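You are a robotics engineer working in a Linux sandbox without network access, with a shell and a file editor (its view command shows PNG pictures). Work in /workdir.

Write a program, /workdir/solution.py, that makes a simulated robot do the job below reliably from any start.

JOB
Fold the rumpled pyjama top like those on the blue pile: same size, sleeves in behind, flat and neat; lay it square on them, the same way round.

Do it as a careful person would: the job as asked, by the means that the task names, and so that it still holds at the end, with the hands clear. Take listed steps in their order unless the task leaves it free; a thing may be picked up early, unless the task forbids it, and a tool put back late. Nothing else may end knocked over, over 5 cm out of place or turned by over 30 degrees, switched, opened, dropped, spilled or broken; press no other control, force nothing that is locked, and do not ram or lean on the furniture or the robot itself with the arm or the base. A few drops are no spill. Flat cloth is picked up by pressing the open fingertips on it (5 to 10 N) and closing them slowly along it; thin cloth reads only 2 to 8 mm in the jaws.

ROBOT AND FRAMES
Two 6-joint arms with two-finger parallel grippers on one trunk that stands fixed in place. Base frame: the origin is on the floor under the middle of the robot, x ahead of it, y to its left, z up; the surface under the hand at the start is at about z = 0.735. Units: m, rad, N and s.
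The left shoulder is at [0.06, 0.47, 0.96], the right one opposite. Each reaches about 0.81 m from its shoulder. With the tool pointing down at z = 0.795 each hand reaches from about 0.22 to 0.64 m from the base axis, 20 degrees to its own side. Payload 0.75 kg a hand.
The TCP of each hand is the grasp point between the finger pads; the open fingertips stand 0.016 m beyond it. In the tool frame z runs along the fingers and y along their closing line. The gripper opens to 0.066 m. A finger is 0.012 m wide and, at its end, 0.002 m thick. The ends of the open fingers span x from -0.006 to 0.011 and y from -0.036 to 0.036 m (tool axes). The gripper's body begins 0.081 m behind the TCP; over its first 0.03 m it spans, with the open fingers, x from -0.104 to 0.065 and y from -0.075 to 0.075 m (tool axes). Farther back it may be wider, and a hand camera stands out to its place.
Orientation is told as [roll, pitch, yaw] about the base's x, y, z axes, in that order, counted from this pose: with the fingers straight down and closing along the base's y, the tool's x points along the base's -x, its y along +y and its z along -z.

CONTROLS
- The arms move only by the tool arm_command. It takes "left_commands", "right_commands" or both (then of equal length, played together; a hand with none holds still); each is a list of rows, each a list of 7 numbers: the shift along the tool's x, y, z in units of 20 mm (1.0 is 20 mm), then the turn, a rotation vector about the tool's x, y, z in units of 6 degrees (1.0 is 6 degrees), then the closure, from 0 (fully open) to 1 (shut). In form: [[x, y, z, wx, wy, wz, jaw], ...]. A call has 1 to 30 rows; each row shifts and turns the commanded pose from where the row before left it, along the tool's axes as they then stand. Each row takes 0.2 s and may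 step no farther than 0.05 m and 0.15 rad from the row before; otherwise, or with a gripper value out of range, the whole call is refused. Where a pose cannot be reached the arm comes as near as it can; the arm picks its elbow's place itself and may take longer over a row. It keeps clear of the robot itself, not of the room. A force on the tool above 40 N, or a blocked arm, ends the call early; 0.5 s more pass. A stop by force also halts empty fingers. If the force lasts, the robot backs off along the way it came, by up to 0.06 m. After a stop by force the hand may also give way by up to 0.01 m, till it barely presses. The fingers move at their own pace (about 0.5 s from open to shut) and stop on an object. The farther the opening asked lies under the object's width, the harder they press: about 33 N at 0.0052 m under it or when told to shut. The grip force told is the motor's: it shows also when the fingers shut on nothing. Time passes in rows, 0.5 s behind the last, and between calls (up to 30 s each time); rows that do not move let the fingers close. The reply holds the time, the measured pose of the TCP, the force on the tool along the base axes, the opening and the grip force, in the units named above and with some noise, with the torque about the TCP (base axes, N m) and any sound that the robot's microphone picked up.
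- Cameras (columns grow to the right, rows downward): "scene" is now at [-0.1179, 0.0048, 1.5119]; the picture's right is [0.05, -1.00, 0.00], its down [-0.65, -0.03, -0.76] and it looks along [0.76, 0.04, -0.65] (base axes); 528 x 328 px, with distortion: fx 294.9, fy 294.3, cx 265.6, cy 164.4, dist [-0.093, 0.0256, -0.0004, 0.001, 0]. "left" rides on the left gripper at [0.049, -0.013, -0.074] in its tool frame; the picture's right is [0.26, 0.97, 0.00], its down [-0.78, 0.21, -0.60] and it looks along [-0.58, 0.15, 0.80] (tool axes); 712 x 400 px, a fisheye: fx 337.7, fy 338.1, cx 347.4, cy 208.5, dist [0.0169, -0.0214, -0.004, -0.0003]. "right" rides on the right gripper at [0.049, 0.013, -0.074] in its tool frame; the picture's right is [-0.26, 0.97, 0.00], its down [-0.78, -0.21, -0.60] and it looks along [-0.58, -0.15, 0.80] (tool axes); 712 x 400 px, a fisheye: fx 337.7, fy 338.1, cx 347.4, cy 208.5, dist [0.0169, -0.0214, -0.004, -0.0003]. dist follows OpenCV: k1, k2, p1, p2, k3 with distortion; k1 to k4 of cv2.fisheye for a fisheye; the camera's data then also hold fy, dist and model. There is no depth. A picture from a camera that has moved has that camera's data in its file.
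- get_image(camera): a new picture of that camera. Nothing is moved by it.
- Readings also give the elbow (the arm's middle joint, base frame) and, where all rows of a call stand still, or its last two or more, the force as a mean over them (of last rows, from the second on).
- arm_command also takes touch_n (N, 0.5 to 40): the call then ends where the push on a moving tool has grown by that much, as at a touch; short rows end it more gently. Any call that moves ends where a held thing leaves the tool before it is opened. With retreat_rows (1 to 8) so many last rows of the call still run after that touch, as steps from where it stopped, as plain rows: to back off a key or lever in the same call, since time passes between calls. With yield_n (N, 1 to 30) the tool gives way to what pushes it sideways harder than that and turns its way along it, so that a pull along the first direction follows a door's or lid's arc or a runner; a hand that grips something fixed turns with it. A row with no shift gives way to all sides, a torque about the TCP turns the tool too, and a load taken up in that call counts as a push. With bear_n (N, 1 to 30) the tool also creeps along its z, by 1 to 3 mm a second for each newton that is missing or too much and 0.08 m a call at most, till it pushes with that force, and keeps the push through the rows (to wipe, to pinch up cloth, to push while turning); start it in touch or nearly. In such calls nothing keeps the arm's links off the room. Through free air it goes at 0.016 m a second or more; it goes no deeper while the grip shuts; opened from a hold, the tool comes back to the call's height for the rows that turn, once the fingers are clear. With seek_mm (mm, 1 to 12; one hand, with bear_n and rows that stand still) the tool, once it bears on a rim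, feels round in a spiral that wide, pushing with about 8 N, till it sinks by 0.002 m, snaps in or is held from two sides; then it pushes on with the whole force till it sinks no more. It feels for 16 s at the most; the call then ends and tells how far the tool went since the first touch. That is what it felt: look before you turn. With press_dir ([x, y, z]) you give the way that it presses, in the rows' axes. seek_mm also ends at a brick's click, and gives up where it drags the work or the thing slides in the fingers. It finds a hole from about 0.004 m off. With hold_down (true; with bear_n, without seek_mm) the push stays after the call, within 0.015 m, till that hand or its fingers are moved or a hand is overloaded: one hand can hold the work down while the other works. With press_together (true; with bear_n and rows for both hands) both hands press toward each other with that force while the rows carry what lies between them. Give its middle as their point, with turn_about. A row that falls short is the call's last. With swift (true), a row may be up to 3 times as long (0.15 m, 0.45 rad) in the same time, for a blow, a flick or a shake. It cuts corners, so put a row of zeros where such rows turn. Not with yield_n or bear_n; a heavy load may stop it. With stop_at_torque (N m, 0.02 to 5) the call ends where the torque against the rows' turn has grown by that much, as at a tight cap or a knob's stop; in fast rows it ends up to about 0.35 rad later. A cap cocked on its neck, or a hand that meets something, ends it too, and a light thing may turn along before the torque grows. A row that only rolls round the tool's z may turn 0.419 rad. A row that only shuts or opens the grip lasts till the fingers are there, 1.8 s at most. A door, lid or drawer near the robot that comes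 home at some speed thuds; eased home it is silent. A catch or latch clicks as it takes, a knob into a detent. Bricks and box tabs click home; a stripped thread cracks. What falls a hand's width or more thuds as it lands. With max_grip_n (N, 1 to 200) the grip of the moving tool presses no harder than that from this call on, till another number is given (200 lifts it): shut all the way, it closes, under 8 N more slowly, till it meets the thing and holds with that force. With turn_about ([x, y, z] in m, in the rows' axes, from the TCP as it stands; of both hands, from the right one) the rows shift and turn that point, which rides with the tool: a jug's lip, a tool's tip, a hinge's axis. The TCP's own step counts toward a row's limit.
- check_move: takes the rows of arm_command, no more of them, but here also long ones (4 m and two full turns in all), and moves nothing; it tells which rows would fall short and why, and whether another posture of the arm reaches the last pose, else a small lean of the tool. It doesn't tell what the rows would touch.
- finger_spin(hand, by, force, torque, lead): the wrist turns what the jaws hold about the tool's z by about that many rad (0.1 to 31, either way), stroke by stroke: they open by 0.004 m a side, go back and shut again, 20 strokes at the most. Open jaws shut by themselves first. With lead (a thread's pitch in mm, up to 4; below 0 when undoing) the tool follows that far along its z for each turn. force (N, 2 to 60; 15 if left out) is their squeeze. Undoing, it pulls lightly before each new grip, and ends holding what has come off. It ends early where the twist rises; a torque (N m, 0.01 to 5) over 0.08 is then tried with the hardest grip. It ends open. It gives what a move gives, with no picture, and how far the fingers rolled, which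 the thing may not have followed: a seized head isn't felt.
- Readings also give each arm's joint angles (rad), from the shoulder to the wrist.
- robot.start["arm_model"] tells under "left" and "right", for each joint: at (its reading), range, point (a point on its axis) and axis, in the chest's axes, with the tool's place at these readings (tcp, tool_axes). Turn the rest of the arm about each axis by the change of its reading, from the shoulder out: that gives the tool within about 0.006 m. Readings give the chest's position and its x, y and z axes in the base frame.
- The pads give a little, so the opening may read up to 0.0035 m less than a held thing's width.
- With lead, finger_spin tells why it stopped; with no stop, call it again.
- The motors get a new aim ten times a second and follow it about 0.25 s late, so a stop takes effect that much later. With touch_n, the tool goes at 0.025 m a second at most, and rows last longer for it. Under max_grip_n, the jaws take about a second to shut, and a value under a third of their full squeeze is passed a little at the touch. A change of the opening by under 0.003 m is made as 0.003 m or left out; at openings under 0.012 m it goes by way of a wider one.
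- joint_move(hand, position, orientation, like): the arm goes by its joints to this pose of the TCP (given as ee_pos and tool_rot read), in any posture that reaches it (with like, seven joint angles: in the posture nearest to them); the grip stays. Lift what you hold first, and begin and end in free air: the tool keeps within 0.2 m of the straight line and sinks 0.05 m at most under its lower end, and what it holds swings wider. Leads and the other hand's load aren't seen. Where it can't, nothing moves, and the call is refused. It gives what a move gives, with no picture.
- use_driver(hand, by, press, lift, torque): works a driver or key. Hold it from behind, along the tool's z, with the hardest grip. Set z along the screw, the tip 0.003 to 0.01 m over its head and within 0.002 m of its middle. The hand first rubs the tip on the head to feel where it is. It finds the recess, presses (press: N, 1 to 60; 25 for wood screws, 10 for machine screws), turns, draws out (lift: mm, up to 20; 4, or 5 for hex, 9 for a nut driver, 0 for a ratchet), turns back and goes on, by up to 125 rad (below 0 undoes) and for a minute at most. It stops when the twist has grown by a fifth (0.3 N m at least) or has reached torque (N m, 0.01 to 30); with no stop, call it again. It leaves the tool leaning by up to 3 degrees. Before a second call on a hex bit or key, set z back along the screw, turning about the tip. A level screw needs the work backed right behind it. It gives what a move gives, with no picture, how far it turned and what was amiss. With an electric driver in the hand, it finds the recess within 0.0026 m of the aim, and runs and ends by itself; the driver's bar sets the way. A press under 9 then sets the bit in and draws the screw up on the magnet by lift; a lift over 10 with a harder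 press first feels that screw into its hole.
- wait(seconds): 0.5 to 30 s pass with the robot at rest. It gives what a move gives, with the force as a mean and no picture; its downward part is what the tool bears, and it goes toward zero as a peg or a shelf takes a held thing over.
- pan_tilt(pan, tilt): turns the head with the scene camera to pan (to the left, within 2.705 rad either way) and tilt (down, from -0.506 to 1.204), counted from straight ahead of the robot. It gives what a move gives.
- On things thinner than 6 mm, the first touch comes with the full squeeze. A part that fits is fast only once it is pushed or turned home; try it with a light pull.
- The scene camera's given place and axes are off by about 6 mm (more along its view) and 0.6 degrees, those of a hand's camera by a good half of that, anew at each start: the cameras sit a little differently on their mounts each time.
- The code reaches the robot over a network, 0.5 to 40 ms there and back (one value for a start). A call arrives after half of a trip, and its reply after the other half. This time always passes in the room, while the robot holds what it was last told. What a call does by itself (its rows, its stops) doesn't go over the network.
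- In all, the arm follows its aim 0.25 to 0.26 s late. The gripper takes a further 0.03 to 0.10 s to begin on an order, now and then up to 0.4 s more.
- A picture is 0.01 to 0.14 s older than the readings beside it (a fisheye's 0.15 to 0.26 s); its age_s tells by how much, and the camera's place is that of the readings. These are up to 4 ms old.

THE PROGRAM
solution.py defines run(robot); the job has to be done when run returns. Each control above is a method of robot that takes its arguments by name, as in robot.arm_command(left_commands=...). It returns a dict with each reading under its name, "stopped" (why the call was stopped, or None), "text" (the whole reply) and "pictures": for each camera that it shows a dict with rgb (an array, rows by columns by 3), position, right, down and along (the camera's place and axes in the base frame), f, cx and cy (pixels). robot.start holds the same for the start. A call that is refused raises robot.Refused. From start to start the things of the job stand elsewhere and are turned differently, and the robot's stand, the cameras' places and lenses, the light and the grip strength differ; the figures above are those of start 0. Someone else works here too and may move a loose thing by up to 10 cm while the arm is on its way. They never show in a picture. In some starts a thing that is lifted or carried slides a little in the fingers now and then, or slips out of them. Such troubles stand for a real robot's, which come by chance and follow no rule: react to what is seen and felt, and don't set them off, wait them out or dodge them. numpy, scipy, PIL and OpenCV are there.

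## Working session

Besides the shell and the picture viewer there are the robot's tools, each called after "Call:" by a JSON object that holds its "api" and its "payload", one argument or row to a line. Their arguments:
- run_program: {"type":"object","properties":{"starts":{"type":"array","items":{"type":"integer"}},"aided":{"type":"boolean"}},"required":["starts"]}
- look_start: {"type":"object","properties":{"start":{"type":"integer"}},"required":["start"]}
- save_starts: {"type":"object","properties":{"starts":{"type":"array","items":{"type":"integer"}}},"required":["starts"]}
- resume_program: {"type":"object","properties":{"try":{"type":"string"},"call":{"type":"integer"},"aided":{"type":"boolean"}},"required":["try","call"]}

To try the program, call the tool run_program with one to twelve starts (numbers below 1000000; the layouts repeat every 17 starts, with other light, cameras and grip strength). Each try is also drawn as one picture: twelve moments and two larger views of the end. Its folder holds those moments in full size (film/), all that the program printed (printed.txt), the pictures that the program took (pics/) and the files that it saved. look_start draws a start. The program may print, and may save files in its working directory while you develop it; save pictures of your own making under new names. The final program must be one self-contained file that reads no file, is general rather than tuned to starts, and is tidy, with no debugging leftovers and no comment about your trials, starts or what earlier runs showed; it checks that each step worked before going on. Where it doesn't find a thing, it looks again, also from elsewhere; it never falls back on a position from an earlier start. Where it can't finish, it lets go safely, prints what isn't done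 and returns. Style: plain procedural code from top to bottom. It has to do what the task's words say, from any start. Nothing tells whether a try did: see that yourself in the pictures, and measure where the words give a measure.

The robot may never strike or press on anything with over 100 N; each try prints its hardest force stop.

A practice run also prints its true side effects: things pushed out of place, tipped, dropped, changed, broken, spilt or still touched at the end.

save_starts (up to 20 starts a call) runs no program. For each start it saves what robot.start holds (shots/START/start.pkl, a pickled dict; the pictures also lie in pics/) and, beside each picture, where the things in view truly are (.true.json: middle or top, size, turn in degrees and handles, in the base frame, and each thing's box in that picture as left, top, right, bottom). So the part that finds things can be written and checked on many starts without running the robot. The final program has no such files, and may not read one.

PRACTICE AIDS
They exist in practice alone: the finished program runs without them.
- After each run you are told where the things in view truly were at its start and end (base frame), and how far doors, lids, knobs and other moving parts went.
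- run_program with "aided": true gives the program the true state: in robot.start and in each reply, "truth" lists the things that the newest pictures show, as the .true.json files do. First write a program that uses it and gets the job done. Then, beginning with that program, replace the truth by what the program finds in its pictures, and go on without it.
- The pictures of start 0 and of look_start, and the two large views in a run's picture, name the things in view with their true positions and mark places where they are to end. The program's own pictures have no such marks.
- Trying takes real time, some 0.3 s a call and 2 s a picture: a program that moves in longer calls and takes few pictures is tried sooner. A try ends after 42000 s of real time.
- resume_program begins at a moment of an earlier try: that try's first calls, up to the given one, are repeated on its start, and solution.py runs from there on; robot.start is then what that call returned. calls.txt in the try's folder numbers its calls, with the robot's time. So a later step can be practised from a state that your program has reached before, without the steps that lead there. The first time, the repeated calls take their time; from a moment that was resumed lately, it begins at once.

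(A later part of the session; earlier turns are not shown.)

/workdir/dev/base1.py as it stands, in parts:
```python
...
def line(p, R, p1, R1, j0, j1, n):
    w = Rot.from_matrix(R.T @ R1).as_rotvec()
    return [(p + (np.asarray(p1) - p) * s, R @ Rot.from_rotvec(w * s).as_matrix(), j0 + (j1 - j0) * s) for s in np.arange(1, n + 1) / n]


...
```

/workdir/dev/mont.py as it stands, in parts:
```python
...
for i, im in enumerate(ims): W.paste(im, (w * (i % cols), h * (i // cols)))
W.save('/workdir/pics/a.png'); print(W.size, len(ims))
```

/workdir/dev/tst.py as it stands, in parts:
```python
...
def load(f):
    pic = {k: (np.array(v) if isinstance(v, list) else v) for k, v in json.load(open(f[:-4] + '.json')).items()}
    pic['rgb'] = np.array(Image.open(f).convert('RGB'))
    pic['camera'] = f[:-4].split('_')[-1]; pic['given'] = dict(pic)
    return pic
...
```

```bash
cd /workdir/dev; cat p3_air.py p4_pinch.py
```

```text
# ---------------------------------------------------------------- shaking out the heap

REACHING = tilted(1.25)


def hang_pose(hand, z):
    return np.array([0.4, 0.05 if hand == "left" else -0.1, z]), tilted(1.4)


def ready_pose(hand, z):
    return np.array([0.38, SIDE[hand] * 0.16, z]), tilted(1.1), 0.0


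def grab(hand, spot, z):
    """Shut the fingers on loose cloth at this height and lift it a little; True if they hold it."""
    point = at(spot, z + 0.004)
    angles = within_reach(hand, point + 0.05 * UP, tilted(0.0))[1]
    follow({hand: (point + 0.13 * UP, angles)}, {hand: (point + 0.03 * UP, angles)}, {hand: (point, angles)})
    set_jaws([hand], 0.35, 0.7, 1.0)
    rise([hand], 0.15)
    if not holding(hand):
        set_jaws([hand], 0.0)
    return holding(hand)


def pick_heap():
    """Take a shallow hold in the middle of whatever lies there; the hand that has it, or None."""
    for height in (0.033, 0.013, 0.0):
        view = survey(TABLE_Z + 0.006 + height / 2)
        if view is None:
            continue
        depth = ndimage.distance_transform_edt(view["mask"])
        spot = MAP_XY[np.unravel_index(depth.argmax(), depth.shape)]
        hand = "left" if np.linalg.norm(spot - SHOULDER["left"][:2]) < 0.7 or spot[1] > 0 else "right"
        if grab(hand, spot, TABLE_Z + height):
            follow({hand: hang_pose(hand, 1.4), OTHER[hand]: ready_pose(OTHER[hand], 1.12)})
            return hand
    return None


def lowest_in_scene(holder):
    """Roughly where the lower end of what hangs from the hand is; None if nothing shows."""
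    turn_head(0.0, 0.52)
    pic = picture("scene")
    drop, aside = np.meshgrid(np.arange(0, 0.66, 0.002), np.arange(-0.14, 0.14, 0.002), indexing="ij")
    grid = measured(holder)[0] + np.dstack([np.zeros(drop.shape), aside, -drop])
    eye = pic["position"]
    behind = eye[:2] + (grid - eye)[..., :2] * (eye[2] - PILE_TOP) / np.maximum(eye[2] - grid[..., 2:], 0.01)
    clear = lookup(pile_shadow(pic, state["pile"], PILE_TOP, 0.02), behind) < 0.5
    labels, _ = ndimage.label(ndimage.binary_closing(sample(pic, cloth_pixels(pic), grid) > 0.5, iterations=4) & clear)
    upper = labels[20:80]
    if not upper.any():
        return None
    cloth = labels == np.bincount(upper[upper > 0]).argmax()
    last = np.flatnonzero(cloth.any(axis=1))[-1]
    return at(grid[last - 3:last + 1][cloth[last - 3:last + 1]].mean(axis=0), grid[last, 0, 2])


def lowest_from_hand(hand, tip, back, aside, span):
    """Bring the hand's camera level with the tip; its place, and the lowest cloth that it sees if as far off as the tip."""
    ahead = arm_heading(hand, tip)
    spot = tip[:2] - back * direction(ahead) + aside * direction(ahead + np.pi / 2)
    follow({hand: (at(spot, max(tip[2], 0.84) + (0.025 if aside else -0.008)), REACHING, 0.0)}, rest=1)
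    pic = picture(hand)
    eye = pic["position"]
    up, across = np.meshgrid(*[np.arange(-span, span, 0.001)] * 2, indexing="ij")
    grid = tip + up[..., None] * UP + across[..., None] * np.cross(UP, unit((tip - eye) * [1, 1, 0]))
    blue = ndimage.binary_opening(hues(pic)[0] - state["cast"][hand][0] > 0.42, np.ones((5, 5)))
    labels, _ = ndimage.label(sample(pic, blue, grid) > 0.5)
    cloth = np.isin(labels, labels[grid[..., 2] > eye[2]]) & (labels > 0)
    if cloth.sum() < 100:
        return None, tip
    first = np.argmax(cloth.any(axis=1))
    return eye, at(grid[first:first + 12][cloth[first:first + 12]].mean(axis=0), grid[first, 0, 2])


def find_lowest(holder):
    """The lowest tip of what hangs from the holder, as the free hand sees it from two sides and from close by."""
    hand, tip = OTHER[holder], lowest_in_scene(holder)
    if tip is None or not holding(holder):
        return None
    lines = []
    for aside in (0.065, -0.025):
        for _ in range(3):
            level = tip[2]
            eye, tip = lowest_from_hand(hand, tip, 0.12, SIDE[hand] * aside, 0.13)
            if eye is None:
                tip = tip + 0.08 * UP
            elif abs(tip[2] - level) < 0.05:
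                lines.append((eye, tip - eye))
                break
        else:
            return None
    (first, first_way), (second, second_way) = lines
    share = np.linalg.solve(np.column_stack([second_way[:2], -first_way[:2]]), (first - second)[:2])[0]
    return lowest_from_hand(hand, second + np.clip(share, 0.55, 1.6) * second_way, 0.06, 0.0, 0.035)[1]


def hands_apart():
    return np.linalg.norm(measured("left")[0] - measured("right")[0])


def take_lowest(holder):
    """With the free hand, take the lowest tip of what hangs from the holder; the length between them, or None."""
    hand = OTHER[holder]
    for depth, beyond in ((0.024, -0.006), (0.03, -0.02), (0.036, 0.006)):
        state["reading"] = state["robot"].wait(seconds=1.0)
        tip = find_lowest(holder)
        if tip is None:
            return None
        grip = tip + depth * UP + beyond * measured(hand)[1][:, 2]
        aim = grip + (place(hand) - measured(hand)[0]) * [1, 1, 0]
        follow({hand: (aim - (depth + 0.016) * UP, REACHING)}, {hand: (aim, REACHING)}, step=0.03)
        settle({hand: grip})
        set_jaws([hand], 1.0)
        if holding(hand):
            return hands_apart()
        follow({hand: (grip - 0.05 * UP, REACHING, 0.0)}, {hand: ready_pose(hand, grip[2] - 0.03)})
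    return None


def abreast(x, y, z, gap, tilt):
    """Both hands side by side, gap apart."""
    return {hand: (np.array([x, y + SIDE[hand] * gap / 2, z]), tilted(tilt)) for hand in HANDS}


def hand_over(giver, length):
    """Let go with one hand, so that the cloth swings down clear of the other and then hangs from it."""
    taker = OTHER[giver]
    follow(abreast(0.43, 0.0, 1.3, 0.85 * length, 1.3))
    set_jaws([giver], 0.0)
    follow({giver: (place(giver) + [-0.04, SIDE[giver] * 0.08, 0.0], angles_of(giver))},
           {giver: ready_pose(giver, 1.08), taker: hang_pose(taker, 1.5)})
    return taker


def sleeve_hand():
    """Which hand has a sleeve, if the top hangs flat between that sleeve and the opposite corner of the hem."""
    turn_head(0.0, 0.52)
    pic = picture("scene")
    held = {hand: measured(hand)[0] for hand in HANDS}
    middle = (held["left"] + held["right"]) / 2
    drop, y = MAP_XY[..., 0] - 0.3, MAP_XY[..., 1]
    plane = np.dstack([np.full(y.shape, middle[0] + 0.02), y, middle[2] - drop])
    mask = ndimage.binary_fill_holes(sample(pic, cloth_pixels(pic), plane) > 0.5)
    fit = fit_top(largest(mask & (drop < 0.38) & (y < held["left"][1]) & (y > held["right"][1])))
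    note('hanging', fit['score'], fit['nape'], np.degrees(fit['angle']))
    hand = "left" if fit["nape"][1] > middle[1] else "right"
    return hand if fit["score"] > 0.22 and abs(wrap(fit["angle"] - SIDE[hand] * np.pi / 4)) < 0.45 else None


def let_go():
    set_jaws(HANDS, 0.3)
    rise(HANDS, 0.1)


def lay_diagonally(gap):
    """Draw the stretched top onto the table toward the robot, with the hem to the left and the sleeve to the right."""
    right, left = state["lane"]
    hem = np.array([max(state["edge"] + 0.15, CHEST_FRONT + 0.19), np.clip((right + left) / 2 + 0.22, right + 0.02, left - 0.025)])
    back = direction(-0.35)
    ends = {"left": hem, "right": hem + gap * direction(heading(back) - np.pi / 2)}
    legs = [{hand: (at(end + way * back, TABLE_Z + height), tilted(tilt)) for hand, end in ends.items()}
            for way, height, tilt in ((0.33, 0.35, 1.1), (0.05, 0.075, 0.6), (0.0, 0.045, 0.4))]
    last = legs[-1]["right"][0]
    last[1] = max(last[1], right - 0.02)
    follow(*legs)
    let_go()


def put_down():
    """Lower whatever the hands hold onto the free part of the table and let go."""
    holders = [hand for hand in HANDS if holding(hand)]
    if holders:
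        poses = abreast(state["edge"] + 0.17, np.mean(state["lane"]), TABLE_Z + 0.1,
                        min(hands_apart(), 0.3) * (len(holders) - 1), 0.5)
        follow({hand: (at(pose[0], max(place(hand)[2], 1.1)), tilted(0.9)) if hand in holders else parked(hand)
                for hand, pose in poses.items()}, {hand: poses[hand] for hand in holders})
        set_jaws(holders, 0.0)
        rise(holders, 0.12)


def spread_heap():
    """Hang the top from its lowest tips in turn till it is held across its diagonal, and lay it down so."""
    holder = pick_heap()
    for _ in range(5 if holder else 0):
        length = take_lowest(holder)
        if length is None:
            break
        if length > 0.38:
            follow(abreast(0.5, -0.04, 1.22, min(length + 0.06, 0.495), 1.2), rest=2)
            if not all(holding(hand) for hand in HANDS):
                break
            sleeve = sleeve_hand() if hands_apart() > 0.425 else None
            if sleeve == "right":
                lay_diagonally(hands_apart() + 0.012)
                return True
            if sleeve == "left":        # the wrong way round: leave the hem on top for the left hand to find
                hand_over("left", length)
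                break
        holder = hand_over(holder, length)
    put_down()
    return False


# ---------------------------------------------------------------- pinching cloth off the table

WIGGLE = 0.0012         # a row that only shuts the grip would wait for the fingers
FINGERTIP = np.array([0.0025, 0.0, 0.016])      # between the ends of the fingers, in the tool's axes


def tip_pose(hand, spot, height, yaw, lean):
    """The pose that puts the fingertips at this height over the spot, leaning more than asked if it has to."""
    tips, lean = at(spot, TABLE_Z + height), np.array(lean, float)
    point = tips + FINGERTIP[2] * UP
    while (unit(lean) @ direction(arm_heading(hand, tips)) > 0.65 and np.linalg.norm(lean) < 0.75 + 2 * height
           and posture(hand, point, *leaning(hand, tips, yaw, lean)[:2])[0] > WRIST_REACH):
        lean += 0.02 * unit(lean)
    angles = within_reach(hand, point, leaning(hand, tips, yaw, lean))[1]
    return tips - tool_axes(hand, tips, angles) @ FINGERTIP, angles


def plan_grip(hand, spot, closing, leeway=0.0, facing=None, dip=0.0):
    """The most upright grip that closes along a heading, the fingertip on that side lower by the angle `dip`; or None."""
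    point, radial = at(spot, TABLE_Z + 0.035), arm_heading(hand, spot)
    facing = radial if facing is None else facing
    grips = []
    for miss in np.linspace(-leeway, leeway, 11):
        yaw, out = facing + wrap(2 * (closing + np.pi / 2 - facing)) / 2 + miss, direction(closing + miss)
        for pitch in np.arange(0.0, 0.75, 0.02) * np.sign(np.cos(yaw - radial)):
            lean = pitch * direction(yaw) - dip * out
            if posture(hand, point, *leaning(hand, point, yaw, lean)[:2])[0] < WRIST_REACH - 0.008:
                grips.append({"spot": np.array(spot), "yaw": yaw, "lean": lean, "out": out, "dip": dip,
                              "cost": pitch ** 2 + miss ** 2})
                break
    return min(grips, key=lambda grip: grip["cost"], default=None)


def plan_edge_grip(hand, inner, out, opening, leeway=0.0, facing=None, dip=0.0):
    """A grip with one fingertip on the inner spot and the other beyond the cloth's edge, toward the heading `out`."""
    grip = plan_grip(hand, inner + opening / 2 * direction(out), out, leeway, facing, dip)
    return grip and dict(grip, spot=inner + opening / 2 * grip["out"], inner=inner)


def grip_pose(hand, grip, height, shift=0.0):
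    return tip_pose(hand, grip["spot"] + shift, height, grip["yaw"], grip["lean"])


def find_again(pic, view, spot, expected=(0.0, 0.0), span=35):
    """How far from its place in the view a picture shows the cloth around a spot (within span mm of the expected)."""
    wide = np.stack(np.meshgrid(*[np.arange(-85 - span, 86 + span) * 0.001] * 2, indexing="ij"), axis=-1)
    near = wide[span:-span, span:-span]
    points = np.dstack([spot + expected + near, np.full(near.shape[:2], view["z"])])
    blue = sample(pic, blueness(pic), points)
    usable = (sample(pic, lit_pixels(pic), points) > 0.9) & (points[..., 0] > state["edge"] + 0.01)
    usable &= lookup(ndimage.binary_dilation(view["hidden"], iterations=8), points[..., :2]) < 0.5
    seen = usable * ((blue > 0.6) * 1.0 - (blue < 0.25)) * np.exp(-(near ** 2).sum(axis=-1) / 0.08 ** 2)
    known = np.clip(lookup(depth_in(view["mask"]), spot + wide) / 0.004, -1, 1)
    shifts = wide[85:-85, 85:-85]
    score = cv2.matchTemplate(known.astype(np.float32), seen.astype(np.float32), cv2.TM_CCORR)
    score -= 300 * ((shifts / (0.001 * span)) ** 2).sum(axis=-1)
    best = np.unravel_index(score.argmax(), score.shape)
    return expected - shifts[best] if score[best] > 0.75 * np.abs(seen).sum() else None


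def press_and_close(grips, view, opening):
    jaw = closure(opening)
    follow({hand: (*grip_pose(hand, grip, 0.13), jaw) for hand, grip in grips.items()},
           {hand: grip_pose(hand, grip, 0.045) for hand, grip in grips.items()}, rest=1)
    for hand, grip in grips.items():
        grip["offset"] = find_again(picture(hand), view, grip["spot"])
        if grip["offset"] is None:
            return False
        add_sighting(view["pic"], at(grip["spot"], view["z"]), at(grip["spot"] + grip["offset"], view["z"]))
        grip["spot"] = grip["spot"] + grip["offset"]
    short = {hand: place(hand) - measured(hand)[0] for hand in grips}
    poses = {hand: grip_pose(hand, grip, view["z"] - TABLE_Z + 0.014) for hand, grip in grips.items()}
    follow({hand: (point + short[hand], angles) for hand, (point, angles) in poses.items()}, step=0.02)
    settle({hand: at(point, measured(hand)[0][2]) for hand, (point, _) in poses.items()}, 0.004)
    widths = [opening] * 6 + list(np.arange(opening - 0.008, 0.012, -0.008)) + [0.0]
    paths = {hand: [(place(hand) + WIGGLE * measured(hand)[1][:, 0] * (row > 4 and (len(widths) - row) % 2 == 0)
                     - (opening - width) / 2 * grip["dip"] * UP, angles_of(hand), closure(width))
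                    for row, width in enumerate(widths)] for hand, grip in grips.items()}
    down = unit(sum(-measured(hand)[1][2] for hand in grips))
    play(paths, bear_n=7.0, press_dir=[float(v) for v in down])
    for hand, grip in grips.items():
        state["aim"][hand] = (at(place(hand), measured(hand)[0][2] - 0.008), angles_of(hand))
        grip["spot"] = (measured(hand)[0] + measured(hand)[1] @ FINGERTIP)[:2]
    return all(holding(hand) for hand in grips)


def pinch(grips, view, opening):
    """Press the open fingertips on the cloth and close them slowly; rise again unless both hands have it."""
    if None in grips.values():
        return False
    if press_and_close(grips, view, opening):
        return True
    let_go()
    return False


def wipe_off(ways):
    """Loosen the grip and move on, so that the held ends slip out and are wiped flat; then rise."""
    follow({hand: (place(hand) + at(0.002 * way, 0.0), angles_of(hand), closure(0.016)) for hand, way in ways.items()},
           {hand: (place(hand) + at(0.004 * way, 0.0), angles_of(hand)) for hand, way in ways.items()},
           {hand: (place(hand) + at(0.04 * way, 0.0), angles_of(hand)) for hand, way in ways.items()}, step=0.014)
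    rise(ways, 0.1)
```

```bash
cd /workdir/dev; cat p5_fold.py p6_pile.py
```

```text
# ---------------------------------------------------------------- folding

HEM_SHORT = 0.01        # of the nape, where the hem is laid
HEM_INSET, SHOULDER_INSET = 0.018, 0.042
SIDE_INSET = 0.022
LINE_OPENING, EDGE_OPENING = 0.04, 0.05


def hands_for(collar_spot, hem_spot):
    """The hand for the collar's end and the hand for the hem's end."""
    return HANDS if collar_spot[1] > hem_spot[1] else HANDS[::-1]


def line_grips(fit, shoulder, hem, hem_closing=None):
    """Grips at both ends of a fold line, and the hand at the hem."""
    across = fit["angle"] + np.pi / 2
    collar_hand, hem_hand = hands_for(shoulder, hem)
    return {collar_hand: plan_grip(collar_hand, shoulder, across, 1.5),
            hem_hand: plan_grip(hem_hand, hem, across if hem_closing is None else hem_closing, 1.5)}, hem_hand


def fold_line_grips(view, fit, side):
    shoulder = on_top(fit, (side * FOLD_LINE, -SHOULDER_INSET))
    if fit["shows"]["hem", side] > 0.6:
        across = min(edge_at(view["mask"], fit, side, 0.03 - LENGTH), BODY + 0.005) - BODY + FOLD_LINE
        return line_grips(fit, shoulder, on_top(fit, (side * across, HEM_INSET - LENGTH)))
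    corner = on_top(fit, (side * BODY, -LENGTH))
    tip, inner = tip_of(view["mask"] & (np.linalg.norm(MAP_XY - corner, axis=-1) < 0.09), unit(corner - fit["nape"]), 0.05)
    return line_grips(fit, shoulder, tip + 0.032 * unit(inner - tip), heading(inner - tip))


def crosswise_hold(grips, hem_hand):
    """A function for the poses that stretch a pinched line across the free part of the table."""
    gap = np.linalg.norm(grips["left"]["spot"] - grips["right"]["spot"]) + 0.016
    right, left = state["lane"]
    hem_y = min(left - 0.028, 0.145) if hem_hand == "left" else np.clip(left - gap - 0.075, right + 0.02, -0.21)
    ys = {hem_hand: hem_y, OTHER[hem_hand]: hem_y - SIDE[hem_hand] * gap}
    course = heading(grips["left"]["spot"] - grips["right"]["spot"]) - np.pi / 2
    yaws = {hand: np.pi / 2 * np.sign(np.sin(grip["yaw"] - course)) for hand, grip in grips.items()}

    def hold(way, height, pitch):
        return {hand: tip_pose(hand, (state["edge"] + way, ys[hand]), height, yaws[hand], (pitch, 0.0)) for hand in HANDS}
    return hold


def turn_over(view, fit, side):
    """Lift the top by one fold line and draw it onto the table: it lies turned over, with that side folded onto it."""
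    grips, hem_hand = fold_line_grips(view, fit, side)
    if not pinch(grips, view, LINE_OPENING):
        return False
    hold = crosswise_hold(grips, hem_hand)
    follow({hand: grip_pose(hand, grip, 0.1) for hand, grip in grips.items()}, hold(0.27, 0.46, 0.9), rest=2)
    if not all(holding(hand) for hand in HANDS):
        put_down()
        return True
    note_view()
    follow(hold(0.42, 0.37, 1.1), hold(0.33, 0.25, 0.9), hold(0.095, 0.045, 0.42), hold(0.045, 0.018, 0.3))
    let_go()
    return True


def inside_corner(mask, start, end, aside, from_end, from_side):
    """The spot that lies so far within the cloth's outline toward the headings `end` and `aside`."""
    spot = start + (way_out(mask, start, aside) - from_side) * direction(aside)
    return spot + (way_out(mask, spot, end) - from_end) * direction(end)


def fold_side(view, fit, side):
    """Fold the open side over the back, by its sleeve and its corner of the hem."""
    mask, out = view["mask"], fit["angle"] + side * np.pi / 2
    outward = direction(out)
    hem = inside_corner(mask, on_top(fit, (side * 0.1, 0.03 - LENGTH)), fit["angle"] + np.pi, out, HEM_INSET, 0.038)
    sleeve = on_top(fit, (side * 0.18, -0.104))
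    sleeve += (way_out(mask, sleeve, out) - 0.032) * outward
    sleeve_hand, hem_hand = hands_for(fit["nape"], hem)
    grips = {sleeve_hand: plan_edge_grip(sleeve_hand, sleeve, out - side * 0.25, EDGE_OPENING, 0.6),
             hem_hand: plan_edge_grip(hem_hand, hem, out, EDGE_OPENING, 0.6)}
    radius = {sleeve_hand: way_out(mask, sleeve, out + np.pi) - PILE_SIZE[1] + 0.001,
              hem_hand: way_out(mask, hem, out + np.pi) - PILE_SIZE[1] + 0.004}
    note('radius', radius)
    if not pinch(grips, view, EDGE_OPENING):
        return False

    def over(share, rise, height, lean):
        return {hand: tip_pose(hand, grip["spot"] - share * (2 * radius[hand] + 0.02) * outward, rise * (radius[hand] + 0.025) + height,
                               grip["yaw"], (1 - lean) * grip["lean"] + 0.5 * lean * outward) for hand, grip in grips.items()}
    follow(over(0.05, 0.45, 0.035, 0.0), over(0.45, 0.7, 0.03, 0.4), over(0.8, 0.3, 0.025, 0.9), over(1.0, 0.0, 0.018, 1.0), step=0.025)
    settle({hand: point for hand, (point, _) in over(1.0, 0.0, 0.018, 1.0).items()})
    note_view(HANDS)
    let_go()
    return True


def fold_hem_over(view, fit):
    """Lift the hem by its corners, which draws the collar within reach, and lay it on the shoulders."""
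    mask, along, end = view["mask"], direction(fit["angle"]), fit["angle"] + np.pi
    middle, grips, depths = on_top(fit, (0.0, 0.04 - LENGTH)), {}, {"left": 0.038, "right": 0.029}
    for hand, slant, from_side in (("left", 0.0, SIDE_INSET), ("right", 0.78, 0.036)):
        inner = inside_corner(mask, middle, end, end - SIDE[hand] * np.pi / 2, depths[hand], from_side)
        grips[hand] = plan_edge_grip(hand, inner, end + slant, EDGE_OPENING, 0.5, dip=0.1)
    if not pinch(grips, view, EDGE_OPENING):
        return False

    def hold(spots, way, height, share):
        poses, lean = {}, {"left": 0.25, "right": 0.65 - 0.3 * share}       # the lean keeps the hands apart
        for hand, grip in grips.items():
            spot = spots[hand] + way * along
            yaw = grip["yaw"] - 2 * share * wrap(heading(grip["out"]) - end)
            poses[hand] = tip_pose(hand, spot, height, yaw, (1 - share) * grip["lean"] + share * lean[hand] * direction(arm_heading(hand, spot)))
        return poses
    starts = {hand: grip["inner"] + grip["offset"] for hand, grip in grips.items()}
    follow(hold(starts, -0.02, 0.1, 0.2), hold(starts, -0.02, 0.225, 0.4), hold(starts, 0.11, 0.14, 0.6), step=0.035, rest=1)
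    drawn = find_again(dict(view["pic"], rgb=picture("scene")["rgb"]), view, fit["nape"] - 0.02 * along, -0.1 * along, 70)
    if drawn is None:
        drawn = -0.1 * along
    hem_middle = in_top(fit, middle + (way_out(mask, middle, end - np.pi / 2) - way_out(mask, middle, end + np.pi / 2)) / 2 * direction(end - np.pi / 2))[0]
    offset = np.mean([grip["offset"] for grip in grips.values()], axis=0)
    goals = {hand: on_top(fit, (in_top(fit, grip["inner"])[0] - hem_middle + 0.006 * SIDE[hand], -HEM_SHORT - depths[hand])) + drawn + offset
             for hand, grip in grips.items()}
    note('drawn', drawn, goals)
    follow(hold(goals, -0.045, 0.09, 0.9), hold(goals, 0.0, 0.045, 1.0), hold(goals, 0.008, 0.024, 1.0), step=0.03)
    settle({hand: point for hand, (point, _) in hold(goals, 0.008, 0.024, 1.0).items()})
    note_view(HANDS)
    wipe_off({"left": along, "right": direction(fit["angle"] - 0.5)})
    return True


# ---------------------------------------------------------------- onto the pile

HALF_LENGTH = 0.2165    # of the folded top if its hem lies on the nape
PRINT_BACK = 0.05       # from the middle of a folded top to its print


def find_packet(mask, near_angle):
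    """The rectangle around the folded top: its middle, its heading, its size and how well the top fills it."""
    cloth = MAP_XY[mask]
    boxes = []
    for angle in near_angle + np.radians(np.arange(-40, 41)):
        ends = np.percentile(np.stack(box_coordinates(0.0, angle, cloth)), [1, 99], axis=1)
        size = (ends[1] - ends[0]) / 0.98
        middle = ends.mean(axis=0) @ np.stack([direction(angle), direction(angle + np.pi / 2)])
        boxes.append({"centre": middle, "angle": angle, "size": size, "fill": len(cloth) * CELL ** 2 / size.prod()})
    return max(boxes, key=lambda box: box["fill"])


def print_centre(pic, box, z):
    """The middle of the pale print on a folded top that lies at height z; None if it doesn't show."""
    near = box["centre"] - PRINT_BACK * direction(box["angle"])
    grid = np.stack(np.meshgrid(*[np.arange(-80, 81) * 0.001] * 2, indexing="ij"), axis=-1)
    points = np.dstack([near + grid, np.full(grid.shape[:2], z)])
    blue, light = sample(pic, blueness(pic), points), sample(pic, hues(pic)[2], points)
    if (blue > 0.7).mean() < 0.2:
        return None
    pale = (blue < 0.6) & (light > 1.15 * np.median(light[blue > 0.7]))
    labels, _ = ndimage.label(pale)
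    pale &= ~np.isin(labels, np.hstack([labels[0], labels[-1], labels[:, 0], labels[:, -1]]))
    if pale.sum() < 700:
        return None
    corners = cv2.minAreaRect(np.argwhere(largest(ndimage.binary_closing(pale, iterations=4))).astype(np.float32))
    return near + (np.array(corners[0]) - 80) * 0.001


def still_there(box, z):
    """Whether a folded top still lies where it was seen, as far as the arm leaves it in view."""
    pic = picture("scene")
    along, across = box_coordinates(box["centre"], box["angle"])
    rim = (np.abs(beyond_folded_top(along, across) + 0.027) < 0.007) & (np.hypot(along + PRINT_BACK, across) > 0.065)
    rim &= sample(pic, lit_pixels(pic), map_points(z)) > 0.9
    bare = sample(pic, blueness(pic), map_points(z))[rim] < 0.25
    note('bare', bare.sum(), len(bare))
    return bare.sum() <= 0.12 * len(bare)


def out_of_place(box, goal, distance, angle):
    return np.linalg.norm(box["centre"] - goal["centre"]) > distance or abs(wrap(box["angle"] - goal["angle"])) > angle


def slide(hand, box, top, goal):
    """Press the open fingertips on the middle of a flat thing and move it over the table; False if it has gone."""
    spot, turn = box["centre"], wrap(goal["angle"] - box["angle"])
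    way = goal["centre"] - spot + 0.016 * unit(goal["centre"] - spot)       # the hand and the thing lag behind
    turn += 0.1 * np.tanh(turn / 0.1)
    yaw = (arm_heading(hand, spot) + arm_heading(hand, spot + way) - turn) / 2

    def pose(share, height):
        return (*tip_pose(hand, spot + share * way, top - TABLE_Z + height, yaw + share * turn, (0.0, 0.0)), 0.0)
    follow({hand: pose(0.0, 0.1)}, {hand: pose(0.0, 0.012)})
    found = still_there(box, top)
    if found:
        count = int(max(np.linalg.norm(way) / 0.02, abs(turn) / 0.09)) + 1
        shares = np.append(np.zeros(5), np.linspace(0, 1, min(count + 1, 25)))
        play({hand: [pose(share, 0.012) for share in shares]}, bear_n=14.0)
        aim_as_measured(hand)
    rise([hand], 0.11)
    return found


def slide_pile(goal):
    moved = slide("left", state["pile"], pile_top(), goal)
    if moved:
        state["home"] = state["home"] or state["pile"]
        state["pile"] = goal
    return moved


def return_pile():
    """Slide the pile back to where it stood; True if it is seen there."""
    for _ in range(4):
        park()
        seen = locate_pile(table_picture())
        if not state["home"] or not out_of_place(state["pile"], state["home"], 0.03, 0.3):
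            state["home"] = None
            return seen
        slide_pile(state["home"])
    park()
    return False


def lay_on_pile(view, packet):
    """Lift the folded top by both corners of its open end and lay it on the pile, its front up."""
    mask, end, grips = view["mask"], packet["angle"], {}
    middle = packet["centre"] + 0.06 * direction(end)
    depth = np.clip(2 * (packet["size"][0] - HALF_LENGTH) + 0.02, 0.044, 0.054)     # as far as to the hem
    opening = min(depth + 0.014, FULL_OPENING)
    for hand in HANDS:
        inner = inside_corner(mask, middle, end, end - SIDE[hand] * np.pi / 2, depth, SIDE_INSET + 0.004)
        grips[hand] = plan_edge_grip(hand, inner, end, opening, 0.3, SIDE[hand] * np.pi / 2, dip=0.26)
    if not pinch(grips, view, opening):
        return False
    note_view(HANDS)
    pile = state["pile"]
    ahead, aside, turn = direction(pile["angle"]), direction(pile["angle"] + np.pi / 2), wrap(pile["angle"] - end - np.pi)
    held = {hand: box_coordinates(packet["centre"], end, grip["inner"]) for hand, grip in grips.items()}
    hanging = packet["size"][0] / 2 + np.mean([along for along, _ in held.values()])

    def over_pile(way, height):
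        poses = {}
        for hand, grip in grips.items():
            along, across = held[hand]
            spot = pile["centre"] + grip["offset"] + (along + way) * ahead - (across - 0.003 * SIDE[hand]) * aside
            poses[hand] = tip_pose(hand, spot, PILE_TOP - TABLE_Z + height, grip["yaw"] + turn,
                                   0.05 * direction(arm_heading(hand, spot)))
        return poses
    follow(*[{hand: grip_pose(hand, grip, height, -way * direction(end)) for hand, grip in grips.items()}
             for way, height in ((0.02, 0.08), (0.08, hanging + 0.1))], step=0.035)
    if all(holding(hand) for hand in HANDS):
        follow(over_pile(0.01 - hanging, hanging + 0.06), step=0.03, rest=2)
    if not all(holding(hand) for hand in HANDS):
        put_down()
        return False
    note_view()
    last = over_pile(-0.006, 0.02)
    follow(over_pile(0.005 - hanging, hanging + 0.005), over_pile(-0.13, 0.145), over_pile(-0.035, 0.05), last, step=0.025)
    settle({hand: point for hand, (point, _) in last.items()})
    note_view()
    wipe_off({hand: ahead for hand in HANDS})
    return True


def lies_square(pile_print):
    """Whether the top on the pile shows its print over the pile's own, and nothing of it sticks out."""
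    park()
    pic, pile = table_picture(), state["pile"]
    spot = print_centre(pic, pile, pile_top())
    stray = cloth_map(pic, pile_top())[0] & ~pile_shadow(pic, pile, pile_top(), 0.018)
    stray = ndimage.binary_opening(stray, np.ones((3, 3))).sum() * CELL ** 2
    note('square', spot, pile_print, stray)
    return spot is not None and np.abs(box_coordinates(pile_print, pile["angle"], spot)).max() < 0.022 and stray < 0.0003


def take_off_pile():
    """Lift a badly laid top off the pile and put it down beside it."""
    for height in (0.004, -0.004):
        if grab("right", state["pile"]["centre"], PILE_TOP + height):
            follow({"right": (at(place("right"), 1.25), tilted(1.0))})
            put_down()
            state["stacked"] = False
            return True
    return False
```

```bash
cd /workdir/dev; cat p8_begin.py hooks.py xt.py xv.py xr.py
```

```text
# ---------------------------------------------------------------- the job

COLLAR_RIGHT = -np.pi / 2
NEAR, FAR = -1, 1       # the sides of a top whose collar points to the right


def begin(robot):
    state.clear()
    state.update(robot=robot, reading=robot.start, cast={}, aim={}, jaw={hand: 0.0 for hand in HANDS},
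                 mount=np.zeros(6), sightings=[], pile=None, home=None, stacked=False)
    for hand in HANDS:
        aim_as_measured(hand)
    for camera, pic in robot.start["pictures"].items():
        learn_table_colour(dict(pic, camera=camera))


def widths_along(view, fit):
    spots = on_top(fit, [(0.0, -way) for way in (0.05, 0.13, 0.21, 0.3, 0.39)])
    return np.array([sum(way_out(view["mask"], spot, fit["angle"] + side * np.pi / 2) for side in (NEAR, FAR)) for spot in spots])


def fold_sides():
    """Turn the spread top over till it lies face down with one side folded in, then fold in the other."""
    turned = False
    for _ in range(7):
        view = survey()
        if view is None:
            return None
        fit = fit_top(view["mask"], (NEAR,) if turned else (), COLLAR_RIGHT + 0.3 * (not turned))
        tell(fit)
        shows = fit["shows"]
        if min(shows["shoulder", FAR], shows["sleeve", FAR], shows["side", FAR]) < 0.4:
            return None
        ready = turned and fit["score"] > 0.65 and min(shows["side", NEAR], shows["hem", NEAR], shows["hem", FAR]) > 0.7
        note('ready', ready, 'up', face_up(view, fit))
        if not ready or face_up(view, fit):
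            turned = turn_over(view, fit, FAR) or turned
        elif fold_side(view, fit, FAR):
            return fit["angle"]
    return None


def fold_in_half(angle):
    """Check the strip that the folded sides leave, and fold it in half; the heading of its collar, or None."""
    for _ in range(3):
        view = survey()
        if view is None:
            return None
        fit = fit_top(view["mask"], (NEAR, FAR), angle)
        widths = widths_along(view, fit)
        tell(fit); note('widths', widths)
        if fit["score"] < 0.7 or np.abs(widths - PILE_SIZE[1]).max() > 0.022:
            return None
        if fold_hem_over(view, fit):
            return fit["angle"]
    return None


def stack(angle):
    """Bring the folded top and the pile side by side, where both hands reach them, and lay the one on the other."""
    for _ in range(8):
        view = survey(TABLE_Z + 0.008)
        if view is None:
            return False
        packet = find_packet(view["mask"], angle)
        if packet["fill"] < 0.88 or (np.abs(packet["size"] - PILE_SIZE) > [0.028, 0.024]).any():
            return False
        angle = packet["angle"]
        beside = {"centre": np.array([state["edge"] + 0.18, -0.14]), "angle": np.pi + 0.05}
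        close = {"centre": np.array([state["edge"] + 0.135, 0.105]), "angle": 0.0}
        if out_of_place(packet, beside, 0.035, 0.25):
            if slide("right", packet, TABLE_Z + 0.01, beside):
                angle = beside["angle"]
        elif out_of_place(state["pile"], close, 0.035, 0.25):
            slide_pile(close)
        else:
            state["print"] = print_centre(view["pic"], state["pile"], PILE_TOP)
            if lay_on_pile(view, packet):
                state["stacked"] = True
                return True
    return False


def finish(angle):
    return angle is not None and stack(angle) and lies_square(state["print"])


def run(robot):
    begin(robot)
    done = False
    for attempt in range(V['attempts']):
        if state["stacked"] and not take_off_pile():
            break
        if state["home"]:
            return_pile()
        angle = fold_sides() if spread_heap() else None
        if angle is not None:
            angle = fold_in_half(angle)
        done = finish(angle)
        if done or state['reading']['t'] > V['time']:
            break
    back = return_pile()
    if not done:
        print("Not done: the top does not lie neatly folded on the pile.")
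    if not back:
        print("Not done: the pile is not seen back in its place.")


# ======== dev hooks
import time as _time, pickle as _pickle
_LOG = open('log.txt', 'w')
_T0 = _time.time()
np.set_printoptions(precision=3, suppress=True, linewidth=220)
def note(*a):
    print(f"{state['reading']['t']:6.1f} {_time.time()-_T0:5.0f}", *a, file=_LOG, flush=True)
def _short(v):
    if isinstance(v, np.ndarray): return str(v) if v.size < 10 else f'<{v.shape}>'
    if isinstance(v, dict): return '<pic>' if 'rgb' in v else '{' + ', '.join(f'{k}:{_short(x)}' for k, x in v.items()) + '}'
    if isinstance(v, (list, tuple)): return '(' + ', '.join(_short(x) for x in v[:8]) + ')'
    if isinstance(v, (float, np.floating)): return f'{v:.3f}'
    return str(v)
def _trace(name):
    f = globals()[name]
    def g(*a, **k):
        r = f(*a, **k)
        note('<', name, _short(a)[:150], '->', _short(r)[:400])
        return r
    globals()[name] = g
class _Spy:
    def __init__(self, robot): self.robot, self.start, self.Refused, self.n = robot, robot.start, robot.Refused, 0
    def __getattr__(self, name):
        def call(**k):
            r = getattr(self.robot, name)(**k); self.n += 1
            if name == 'get_image':
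                T = [t for t in r.get('truth', []) if 'rumpled py' in t['name']]
                if T: state['truth'] = T[0]
                P = [t for t in r.get('truth', []) if t['name'].startswith('folded py')]
                if P: state['true_pile'] = P
                import glob, os
                last = sorted(glob.glob('pics/*' + k['camera'] + '.png'))[-1:]
                note(f'  #{self.n} pic', [os.path.basename(x)[:-4] for x in last], *([T[0].get('own_corners'), T[0].get('neck'), T[0].get('lies_open')] if T else []), *(['pile'] + [(*t['centre'], t['yaw'] + 90) for t in P] if k['camera'] == 'scene' else []))
            elif name == 'arm_command':
                s = ''
                for h in HANDS:
                    if h + '_commands' in k:
                        p = np.array(r[h + '_ee_pos'])
                        s += f" {h[0]}{p} e{np.round((p - state['aim'][h][0]) * 1000)} F{np.round(r[h + '_contact_force'])} w{r[h + '_width'] * 1000:.1f} q4={r[h + '_joint angles'][4]:.1f}"
                extra = [l for l in r['text'].split('\n') if not l.startswith(('left_', 'right_', 'chest', 'head', 't:', 'left joints', 'right joints', 'stops so'))]
                state['reading'] = r
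                note(f'  #{self.n}', len(next(v for q, v in k.items() if 'commands' in q)), s, *(['!!'] + extra if extra else []))
            return r
        return call
_run = run
def run(robot):
    for n in TRACE: _trace(n)
    try:
        _run(_Spy(robot))
    except Exception:
        import traceback
        note(traceback.format_exc()); print('EXC', traceback.format_exc().splitlines()[-1][:150])
    finally:
        _pickle.dump({k: v for k, v in state.items() if k != 'robot'}, open('state.pkl', 'wb'))


TRACE = ['pick_heap', 'lowest_from_hand', 'find_lowest', 'take_lowest', 'sleeve_hand', 'spread_heap', 'find_again', 'pinch', 'find_packet', 'turn_over', 'fold_side', 'fold_hem_over', 'lay_on_pile', 'slide', 'return_pile']
def note_view(hands=()):
    picture('scene')
    for h in hands: picture(h)
def tell(fit):
    note('fit', f"{fit['score']:.2f}", fit['nape'], round(np.degrees(fit['angle'])), fit['scale'], ' '.join(f'{k[0][:3]}{k[1]}:{v:.1f}' for k, v in sorted(fit['shows'].items())), 'lane', np.array(state['lane']), 'mount', state['mount'])
import os as _os
def ticket(variants):
    for k in range(100):
        try:
            _os.mkdir(f'/tmp/tickets/{k}'); break
        except FileExistsError: pass
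        except Exception as e:
            print('ticket', e); k = 0; break
    print('variant', k, variants[k % len(variants)])
    return variants[k % len(variants)]
V = dict(attempts=3, time=130)


def resume(robot, src=None, jaws=(0.0, 0.0)):
    state.clear()
    try:
        state.update(_pickle.load(open(f'/workdir/runs/{src}/state.pkl', 'rb')))
    except Exception as e:
        print('no state', e)
        state.update(cast={}, edge=0.25)
    state.update(robot=robot, reading=robot.start, aim={}, jaw=dict(zip(HANDS, jaws)))
    state.setdefault('home', None); state.setdefault('stacked', False)
    state.pop('head', None)
    for hand in HANDS:
        aim_as_measured(hand)
    if not state['cast']:
        for c in ('scene',) + HANDS: learn_table_colour(picture(c))
def corners():
    table_picture()
    return np.array(state['truth']['own_corners'])[:, :2]
def away(hands=HANDS):
    follow({h: (place(h) + 0.1 * UP, angles_of(h)) for h in hands}, {h: (np.array([0.36, SIDE[h] * 0.36, 1.02]), tilted(0.2), 0.0) for h in hands})
def carry(goals, height):
    """fingertips to the spots at that height, keeping the tool's yaw"""
    leg = {}
    for h, spot in goals.items():
        closing = heading(tool_axes(h, *state['aim'][h])[:, 1])
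        ang = pinch_angles(h, spot, closing, angles_of(h)[2])
        if ang is None: ang = angles_of(h)
        leg[h] = (over(h, spot, ang, height), ang)
    return leg
```

```bash
cd /workdir/dev; cat > fr.py <<'EOF'
import pickle, numpy as np, sys
from scipy.spatial.transform import Rotation as R
np.set_printoptions(precision=3, suppress=True, linewidth=200)
st = pickle.load(open('/workdir/shots/1/start.pkl','rb'))
am = st['arm_model']
print(am['left'])
print(am['right'])
d = pickle.load(open('/workdir/runs/031_start1/data.pkl','rb'))
print(d[0]['left']['q'], d[0]['left']['meas'], d[0]['left']['path'][-1])
EOF
python3 fr.py; cat fake.py
```

```text
{'at': [0.75468, 0.33336, 0.0, 1.44967, -0.00052, 1.37514, 0.75381], 'range': [[-3.05433, 3.05433], [-1.81514, 1.22173], [0.0, 0.0], [0.03491, 3.10669], [-3.05433, 3.05433], [-1.8326, 2.19911], [-3.05433, 3.05433]], 'point': [[0.06, 0.47, -0.048], [0.06, 0.47, 0.0], [0.06, 0.47, 0.0], [0.1725, 0.3642, 0.264], [0.3149, 0.2302, 0.2219], [0.3861, 0.1633, 0.2008], [0.3849, 0.1645, 0.0961]], 'axis': [[0.0, 0.0, -1.0], [0.6851, 0.7284, 0.0], [0.0, 0.0, 0.0], [0.6851, 0.7284, 0.0], [-0.7121, 0.6697, 0.2107], [0.6852, 0.7284, 0.0005], [0.0118, -0.0118, 0.9999]], 'slides': [False, False, False, False, False, False, False], 'tcp': [0.3839, 0.1656, 0.0011], 'tool_axes': [[-0.9999, 0.0002, 0.011], [0.0003, 0.9999, 0.0118], [-0.011, 0.0118, -0.9999]]}
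{'at': [0.90129, 0.27349, 0.0, 1.4193, 0.00227, 1.46189, 0.89832], 'range': [[-3.05433, 3.05433], [-1.81514, 1.22173], [0.0, 0.0], [0.03491, 3.10669], [-3.05433, 3.05433], [-1.8326, 2.19911], [-3.05433, 3.05433]], 'point': [[0.06, -0.47, -0.0481], [0.06, -0.47, 0.0], [0.06, -0.47, 0.0], [0.1459, -0.3615, 0.2728], [0.269, -0.2058, 0.2484], [0.3306, -0.128, 0.2363], [0.3296, -0.1289, 0.1316]], 'axis': [[0.0, 0.0, 1.0], [-0.7842, 0.6205, 0.0], [0.0, 0.0, 0.0], [-0.7842, 0.6205, 0.0], [0.6159, 0.7784, -0.1216], [-0.784, 0.6208, 0.0022], [-0.0098, -0.0088, -0.9999]], 'slides': [False, False, False, False, False, False, False], 'tcp': [0.3288, -0.1297, 0.0366], 'tool_axes': [[-1.0, -0.0019, 0.009], [-0.002, 1.0, -0.0088], [-0.009, -0.0088, -0.9999]]}
[0.374, 0.103, 0.0, 2.182, 0.387, 0.424, -0.557] (array([0.425, 0.293, 0.879]), array([[-0.733,  0.582,  0.352],
       [ 0.498,  0.812, -0.305],
       [-0.464, -0.048, -0.885]])) (array([0.428, 0.293, 0.877]), array([[-0.731,  0.583,  0.356],
       [ 0.503,  0.812, -0.296],
       [-0.462, -0.037, -0.886]]))
"""Kinematic stand-in for the robot: checks rows, reach and timing offline."""
import pickle, numpy as np
from scipy.spatial.transform import Rotation
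DOWN = np.diag([-1.0, 1.0, -1.0])
class Fake:
    class Refused(Exception): pass
    def __init__(s, start=0):
        s.start = pickle.load(open(f'/workdir/shots/{start}/start.pkl', 'rb'))
        s.r = dict(s.start); s.t = 0
        s.P = {h: (np.array(s.start[h + '_ee_pos']), Rotation.from_euler('xyz', s.start[h + '_tool_rot']).as_matrix() @ DOWN) for h in ('left', 'right')}
        s.trace = []
    def arm_command(s, **k):
        for h in s.P:
            rows = k.get(h + '_commands')
            if not rows: continue
            assert len(rows) <= 30
            p, R = s.P[h]
            for r in rows:
                d, w = np.array(r[:3]) * 0.02, np.array(r[3:6]) * np.radians(6)
                f = 3 if k.get('swift') else 1
                assert np.linalg.norm(d) <= 0.05 * f and np.linalg.norm(w) <= 0.15 * f and 0 <= r[6] <= 1, (d, w, r)
                p = p + R @ d; R = R @ Rotation.from_rotvec(w).as_matrix()
                sh = np.array([0.06, 0.47 if h == 'left' else -0.47, 0.96])
                assert np.linalg.norm(p - 0.2 * R[:, 2] - sh) < 0.595
                w = p - 0.2 * R[:, 2] - sh; d = np.linalg.norm(w); el = np.arcsin(w[2] / d); al = np.arccos(d / 0.606)
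                u = w[:2] / np.linalg.norm(w[:2])
                elbow = sh + 0.306 * np.append(u * np.cos(el + al), np.sin(el + al))
                fore = (w + sh - elbow) / np.linalg.norm(w + sh - elbow)
                n = np.array([-u[1], u[0], 0]); dn = np.cross(n, fore); t = R[:, 2]
                q4 = np.arctan2(t @ np.cross(fore, dn), t @ dn); n2 = Rotation.from_rotvec(q4 * fore).apply(n)
                q6 = np.arctan2(np.cross(n2, R[:, 1]) @ t, n2 @ R[:, 1])
                box = np.array([[x, y, z] for x in (-0.115, 0.065) for y in (-0.075, 0.075) for z in (-0.081, -0.13)]) @ R.T + p
                s.trace.append(dict(h=h, t=round(s.t, 1), p=p, elbow=abs(elbow[1]), q5=np.arccos(fore @ t), q4=abs(q4), q6=abs(q6), low=box[:, 2].min() - 0.735, wall=box[:, 1].max(), d=d, q2=el + al))
            s.P[h] = p, R; n = len(rows)
            s.r[h + '_ee_pos'] = list(p); s.r[h + '_tool_rot'] = list(Rotation.from_matrix(R @ DOWN).as_euler('xyz'))
            s.r[h + '_width'] = max(0.003, 0.066 * (1 - rows[-1][6]))
        s.t += 0.2 * n + 0.5
        s.r.update(t=s.t, stopped=None, text='')
        return dict(s.r)
    def pan_tilt(s, **k): s.t += 1; return dict(s.r)
    def get_image(s, camera): return dict(s.r, pictures=s.start['pictures'])
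    def report(s, label=''):
        out = []
        for k, f in (('elbow', max), ('q5', min), ('q4', max), ('q6', max), ('low', min), ('wall', max), ('q2', max)):
            if s.trace:
                r = f(s.trace, key=lambda r: r[k]); out.append(f"{k}={r[k]:.3f}{r['h'][0]}@{r['t']}")
        print(label.ljust(26), 't', round(s.t, 1), *out); s.trace = []
```

```bash
cd /workdir/dev; cat > fr.py <<'EOF'
import pickle, numpy as np, sys
from scipy.spatial.transform import Rotation as R
import matplotlib; matplotlib.use('Agg'); import matplotlib.pyplot as plt
np.set_printoptions(precision=3, suppress=True, linewidth=200)
SH = {"left": np.array([0.06, 0.47, 0.96]), "right": np.array([0.06, -0.47, 0.96])}
def ik(h, p, A):
    w = p - 0.2 * A[:, 2] - SH[h]; d = np.linalg.norm(w)
    yaw = np.arctan2(w[1], w[0]); el = np.arcsin(w[2] / d); al = np.arccos(min(d / 0.606, 1))
    F = R.from_euler('ZY', [yaw, al - el]).as_matrix()
    T = np.column_stack([A[:, 2], A[:, 1], -A[:, 0]])
    a, b, c = R.from_matrix(F.T @ T).as_euler('XYX')
    return np.array([yaw, el + al, 2 * al, a, b, c])
def load(s, h):
    D = pickle.load(open(f'/workdir/runs/031_start{s}/data.pkl', 'rb'))
    return [(m[h]['ok'], m[h]['rest'], np.array([ik(h, *p) for p in m[h]['path']]), ik(h, *m[h]['meas']), m[h]['q'], m[h]['meas'][0] - m[h]['path'][-1][0]) for m in D]
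if __name__ == '__main__':
    fig, ax = plt.subplots(4, 6, figsize=(20, 12))
    for i, (s, h) in enumerate([(1, 'left'), (1, 'right'), (6, 'left'), (9, 'right')]):
        M = load(s, h)
        print(M[0][2][-1], M[0][3], M[0][4], sum(m[0] for m in M))
        for j in range(6):
            x = np.array([m[2][-1][j] - (M[k - 1][3][j] if k else 0) for k, m in enumerate(M)]); y = np.array([m[3][j] - m[2][-1][j] for m in M])
            ax[i, j].scatter(np.clip(x, -0.15, 0.15), y, c=[('r' if m[1] else 'b') if m[0] else 'k' for m in M], s=12); ax[i, j].grid(); ax[i, j].set_title(f'{s} {h} {j}')
    plt.tight_layout(); plt.savefig('/workdir/pics/a.png', dpi=80)
EOF
python3 fr.py
```

```text
Traceback (most recent call last):
  File "/workdir/dev/fr.py", line 3, in <module>
    import matplotlib; matplotlib.use('Agg'); import matplotlib.pyplot as plt
    ^^^^^^^^^^^^^^^^^
ModuleNotFoundError: No module named 'matplotlib'
```

```bash
cd /workdir/dev; cat > plot.py <<'EOF'
import numpy as np, cv2
def panel(series, title, W=330, H=240, xr=None, yr=None):
    im = np.full((H, W, 3), 255, np.uint8)
    X = np.hstack([s[0] for s in series]); Y = np.hstack([s[1] for s in series])
    xr = xr or (X.min(), X.max()); yr = yr or (Y.min(), Y.max())
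    f = lambda x, y: (int(10 + (x - xr[0]) / (xr[1] - xr[0] + 1e-9) * (W - 20)), int(H - 10 - (y - yr[0]) / (yr[1] - yr[0] + 1e-9) * (H - 30)))
    cv2.line(im, f(xr[0], 0), f(xr[1], 0), (180,) * 3); cv2.line(im, f(0, yr[0]), f(0, yr[1]), (180,) * 3)
    for x, y, c in series:
        for a, b in zip(x, y): cv2.circle(im, f(a, b), 2, c, -1)
    cv2.putText(im, f'{title} x{xr[0]:.2f}..{xr[1]:.2f} y{yr[0]:.3f}..{yr[1]:.3f}', (2, 12), 0, 0.4, (0, 0, 0))
    cv2.rectangle(im, (0, 0), (W - 1, H - 1), (0, 0, 0))
    return im
def save(rows): cv2.imwrite('/workdir/pics/a.png', np.vstack([np.hstack(r) for r in rows]))
EOF
python3 - <<'EOF'
import re
s=open('/workdir/dev/fr.py').read()
s=s.replace("import matplotlib; matplotlib.use('Agg'); import matplotlib.pyplot as plt","from plot import *")
s=s[:s.index("if __name__")]+'''if __name__ == '__main__':
    rows = []
    for i, (s, h) in enumerate([(1, 'left'), (1, 'right'), (6, 'left'), (9, 'right')]):
        M = load(s, h); row = []
        print(M[0][2][-1], M[0][3], M[0][4], sum(m[0] for m in M))
        for j in range(6):
            x = np.clip([m[2][-1][j] - (M[k - 1][3][j] if k else 0) for k, m in enumerate(M)], -.15, .15); y = np.array([m[3][j] - m[2][-1][j] for m in M])
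            r = np.array([m[1] for m in M]); ok = np.array([m[0] for m in M])
            row.append(panel([(x[ok & r], y[ok & r], (0, 0, 255)), (x[ok & ~r], y[ok & ~r], (255, 0, 0))], f'{s}{h[0]} j{j}', 300, 220))
        rows.append(row)
    save(rows)
'''
open('/workdir/dev/fr.py','w').write(s)
EOF
python3 fr.py
```

```text
[-0.378  1.277  1.978 -0.351  0.432  0.523] [-0.374  1.288  1.987 -0.374  0.438  0.542] [0.374, 0.103, 0.0, 2.182, 0.387, 0.424, -0.557] 70
[ 0.457  0.71   0.825  0.147  1.549 -0.129] [ 0.453  0.718  0.827  0.154  1.547 -0.137] [0.452, 0.663, 0.0, 1.023, 0.155, 1.545, -0.138] 70
[-0.378  1.277  1.978 -0.351  0.432  0.523] [-0.373  1.292  1.992 -0.372  0.431  0.536] [0.374, 0.099, 0.0, 2.189, 0.386, 0.419, -0.552] 70
[ 0.457  0.71   0.825  0.147  1.549 -0.129] [ 0.453  0.718  0.833  0.147  1.541 -0.138] [0.452, 0.661, 0.0, 1.028, 0.148, 1.538, -0.14] 70
```

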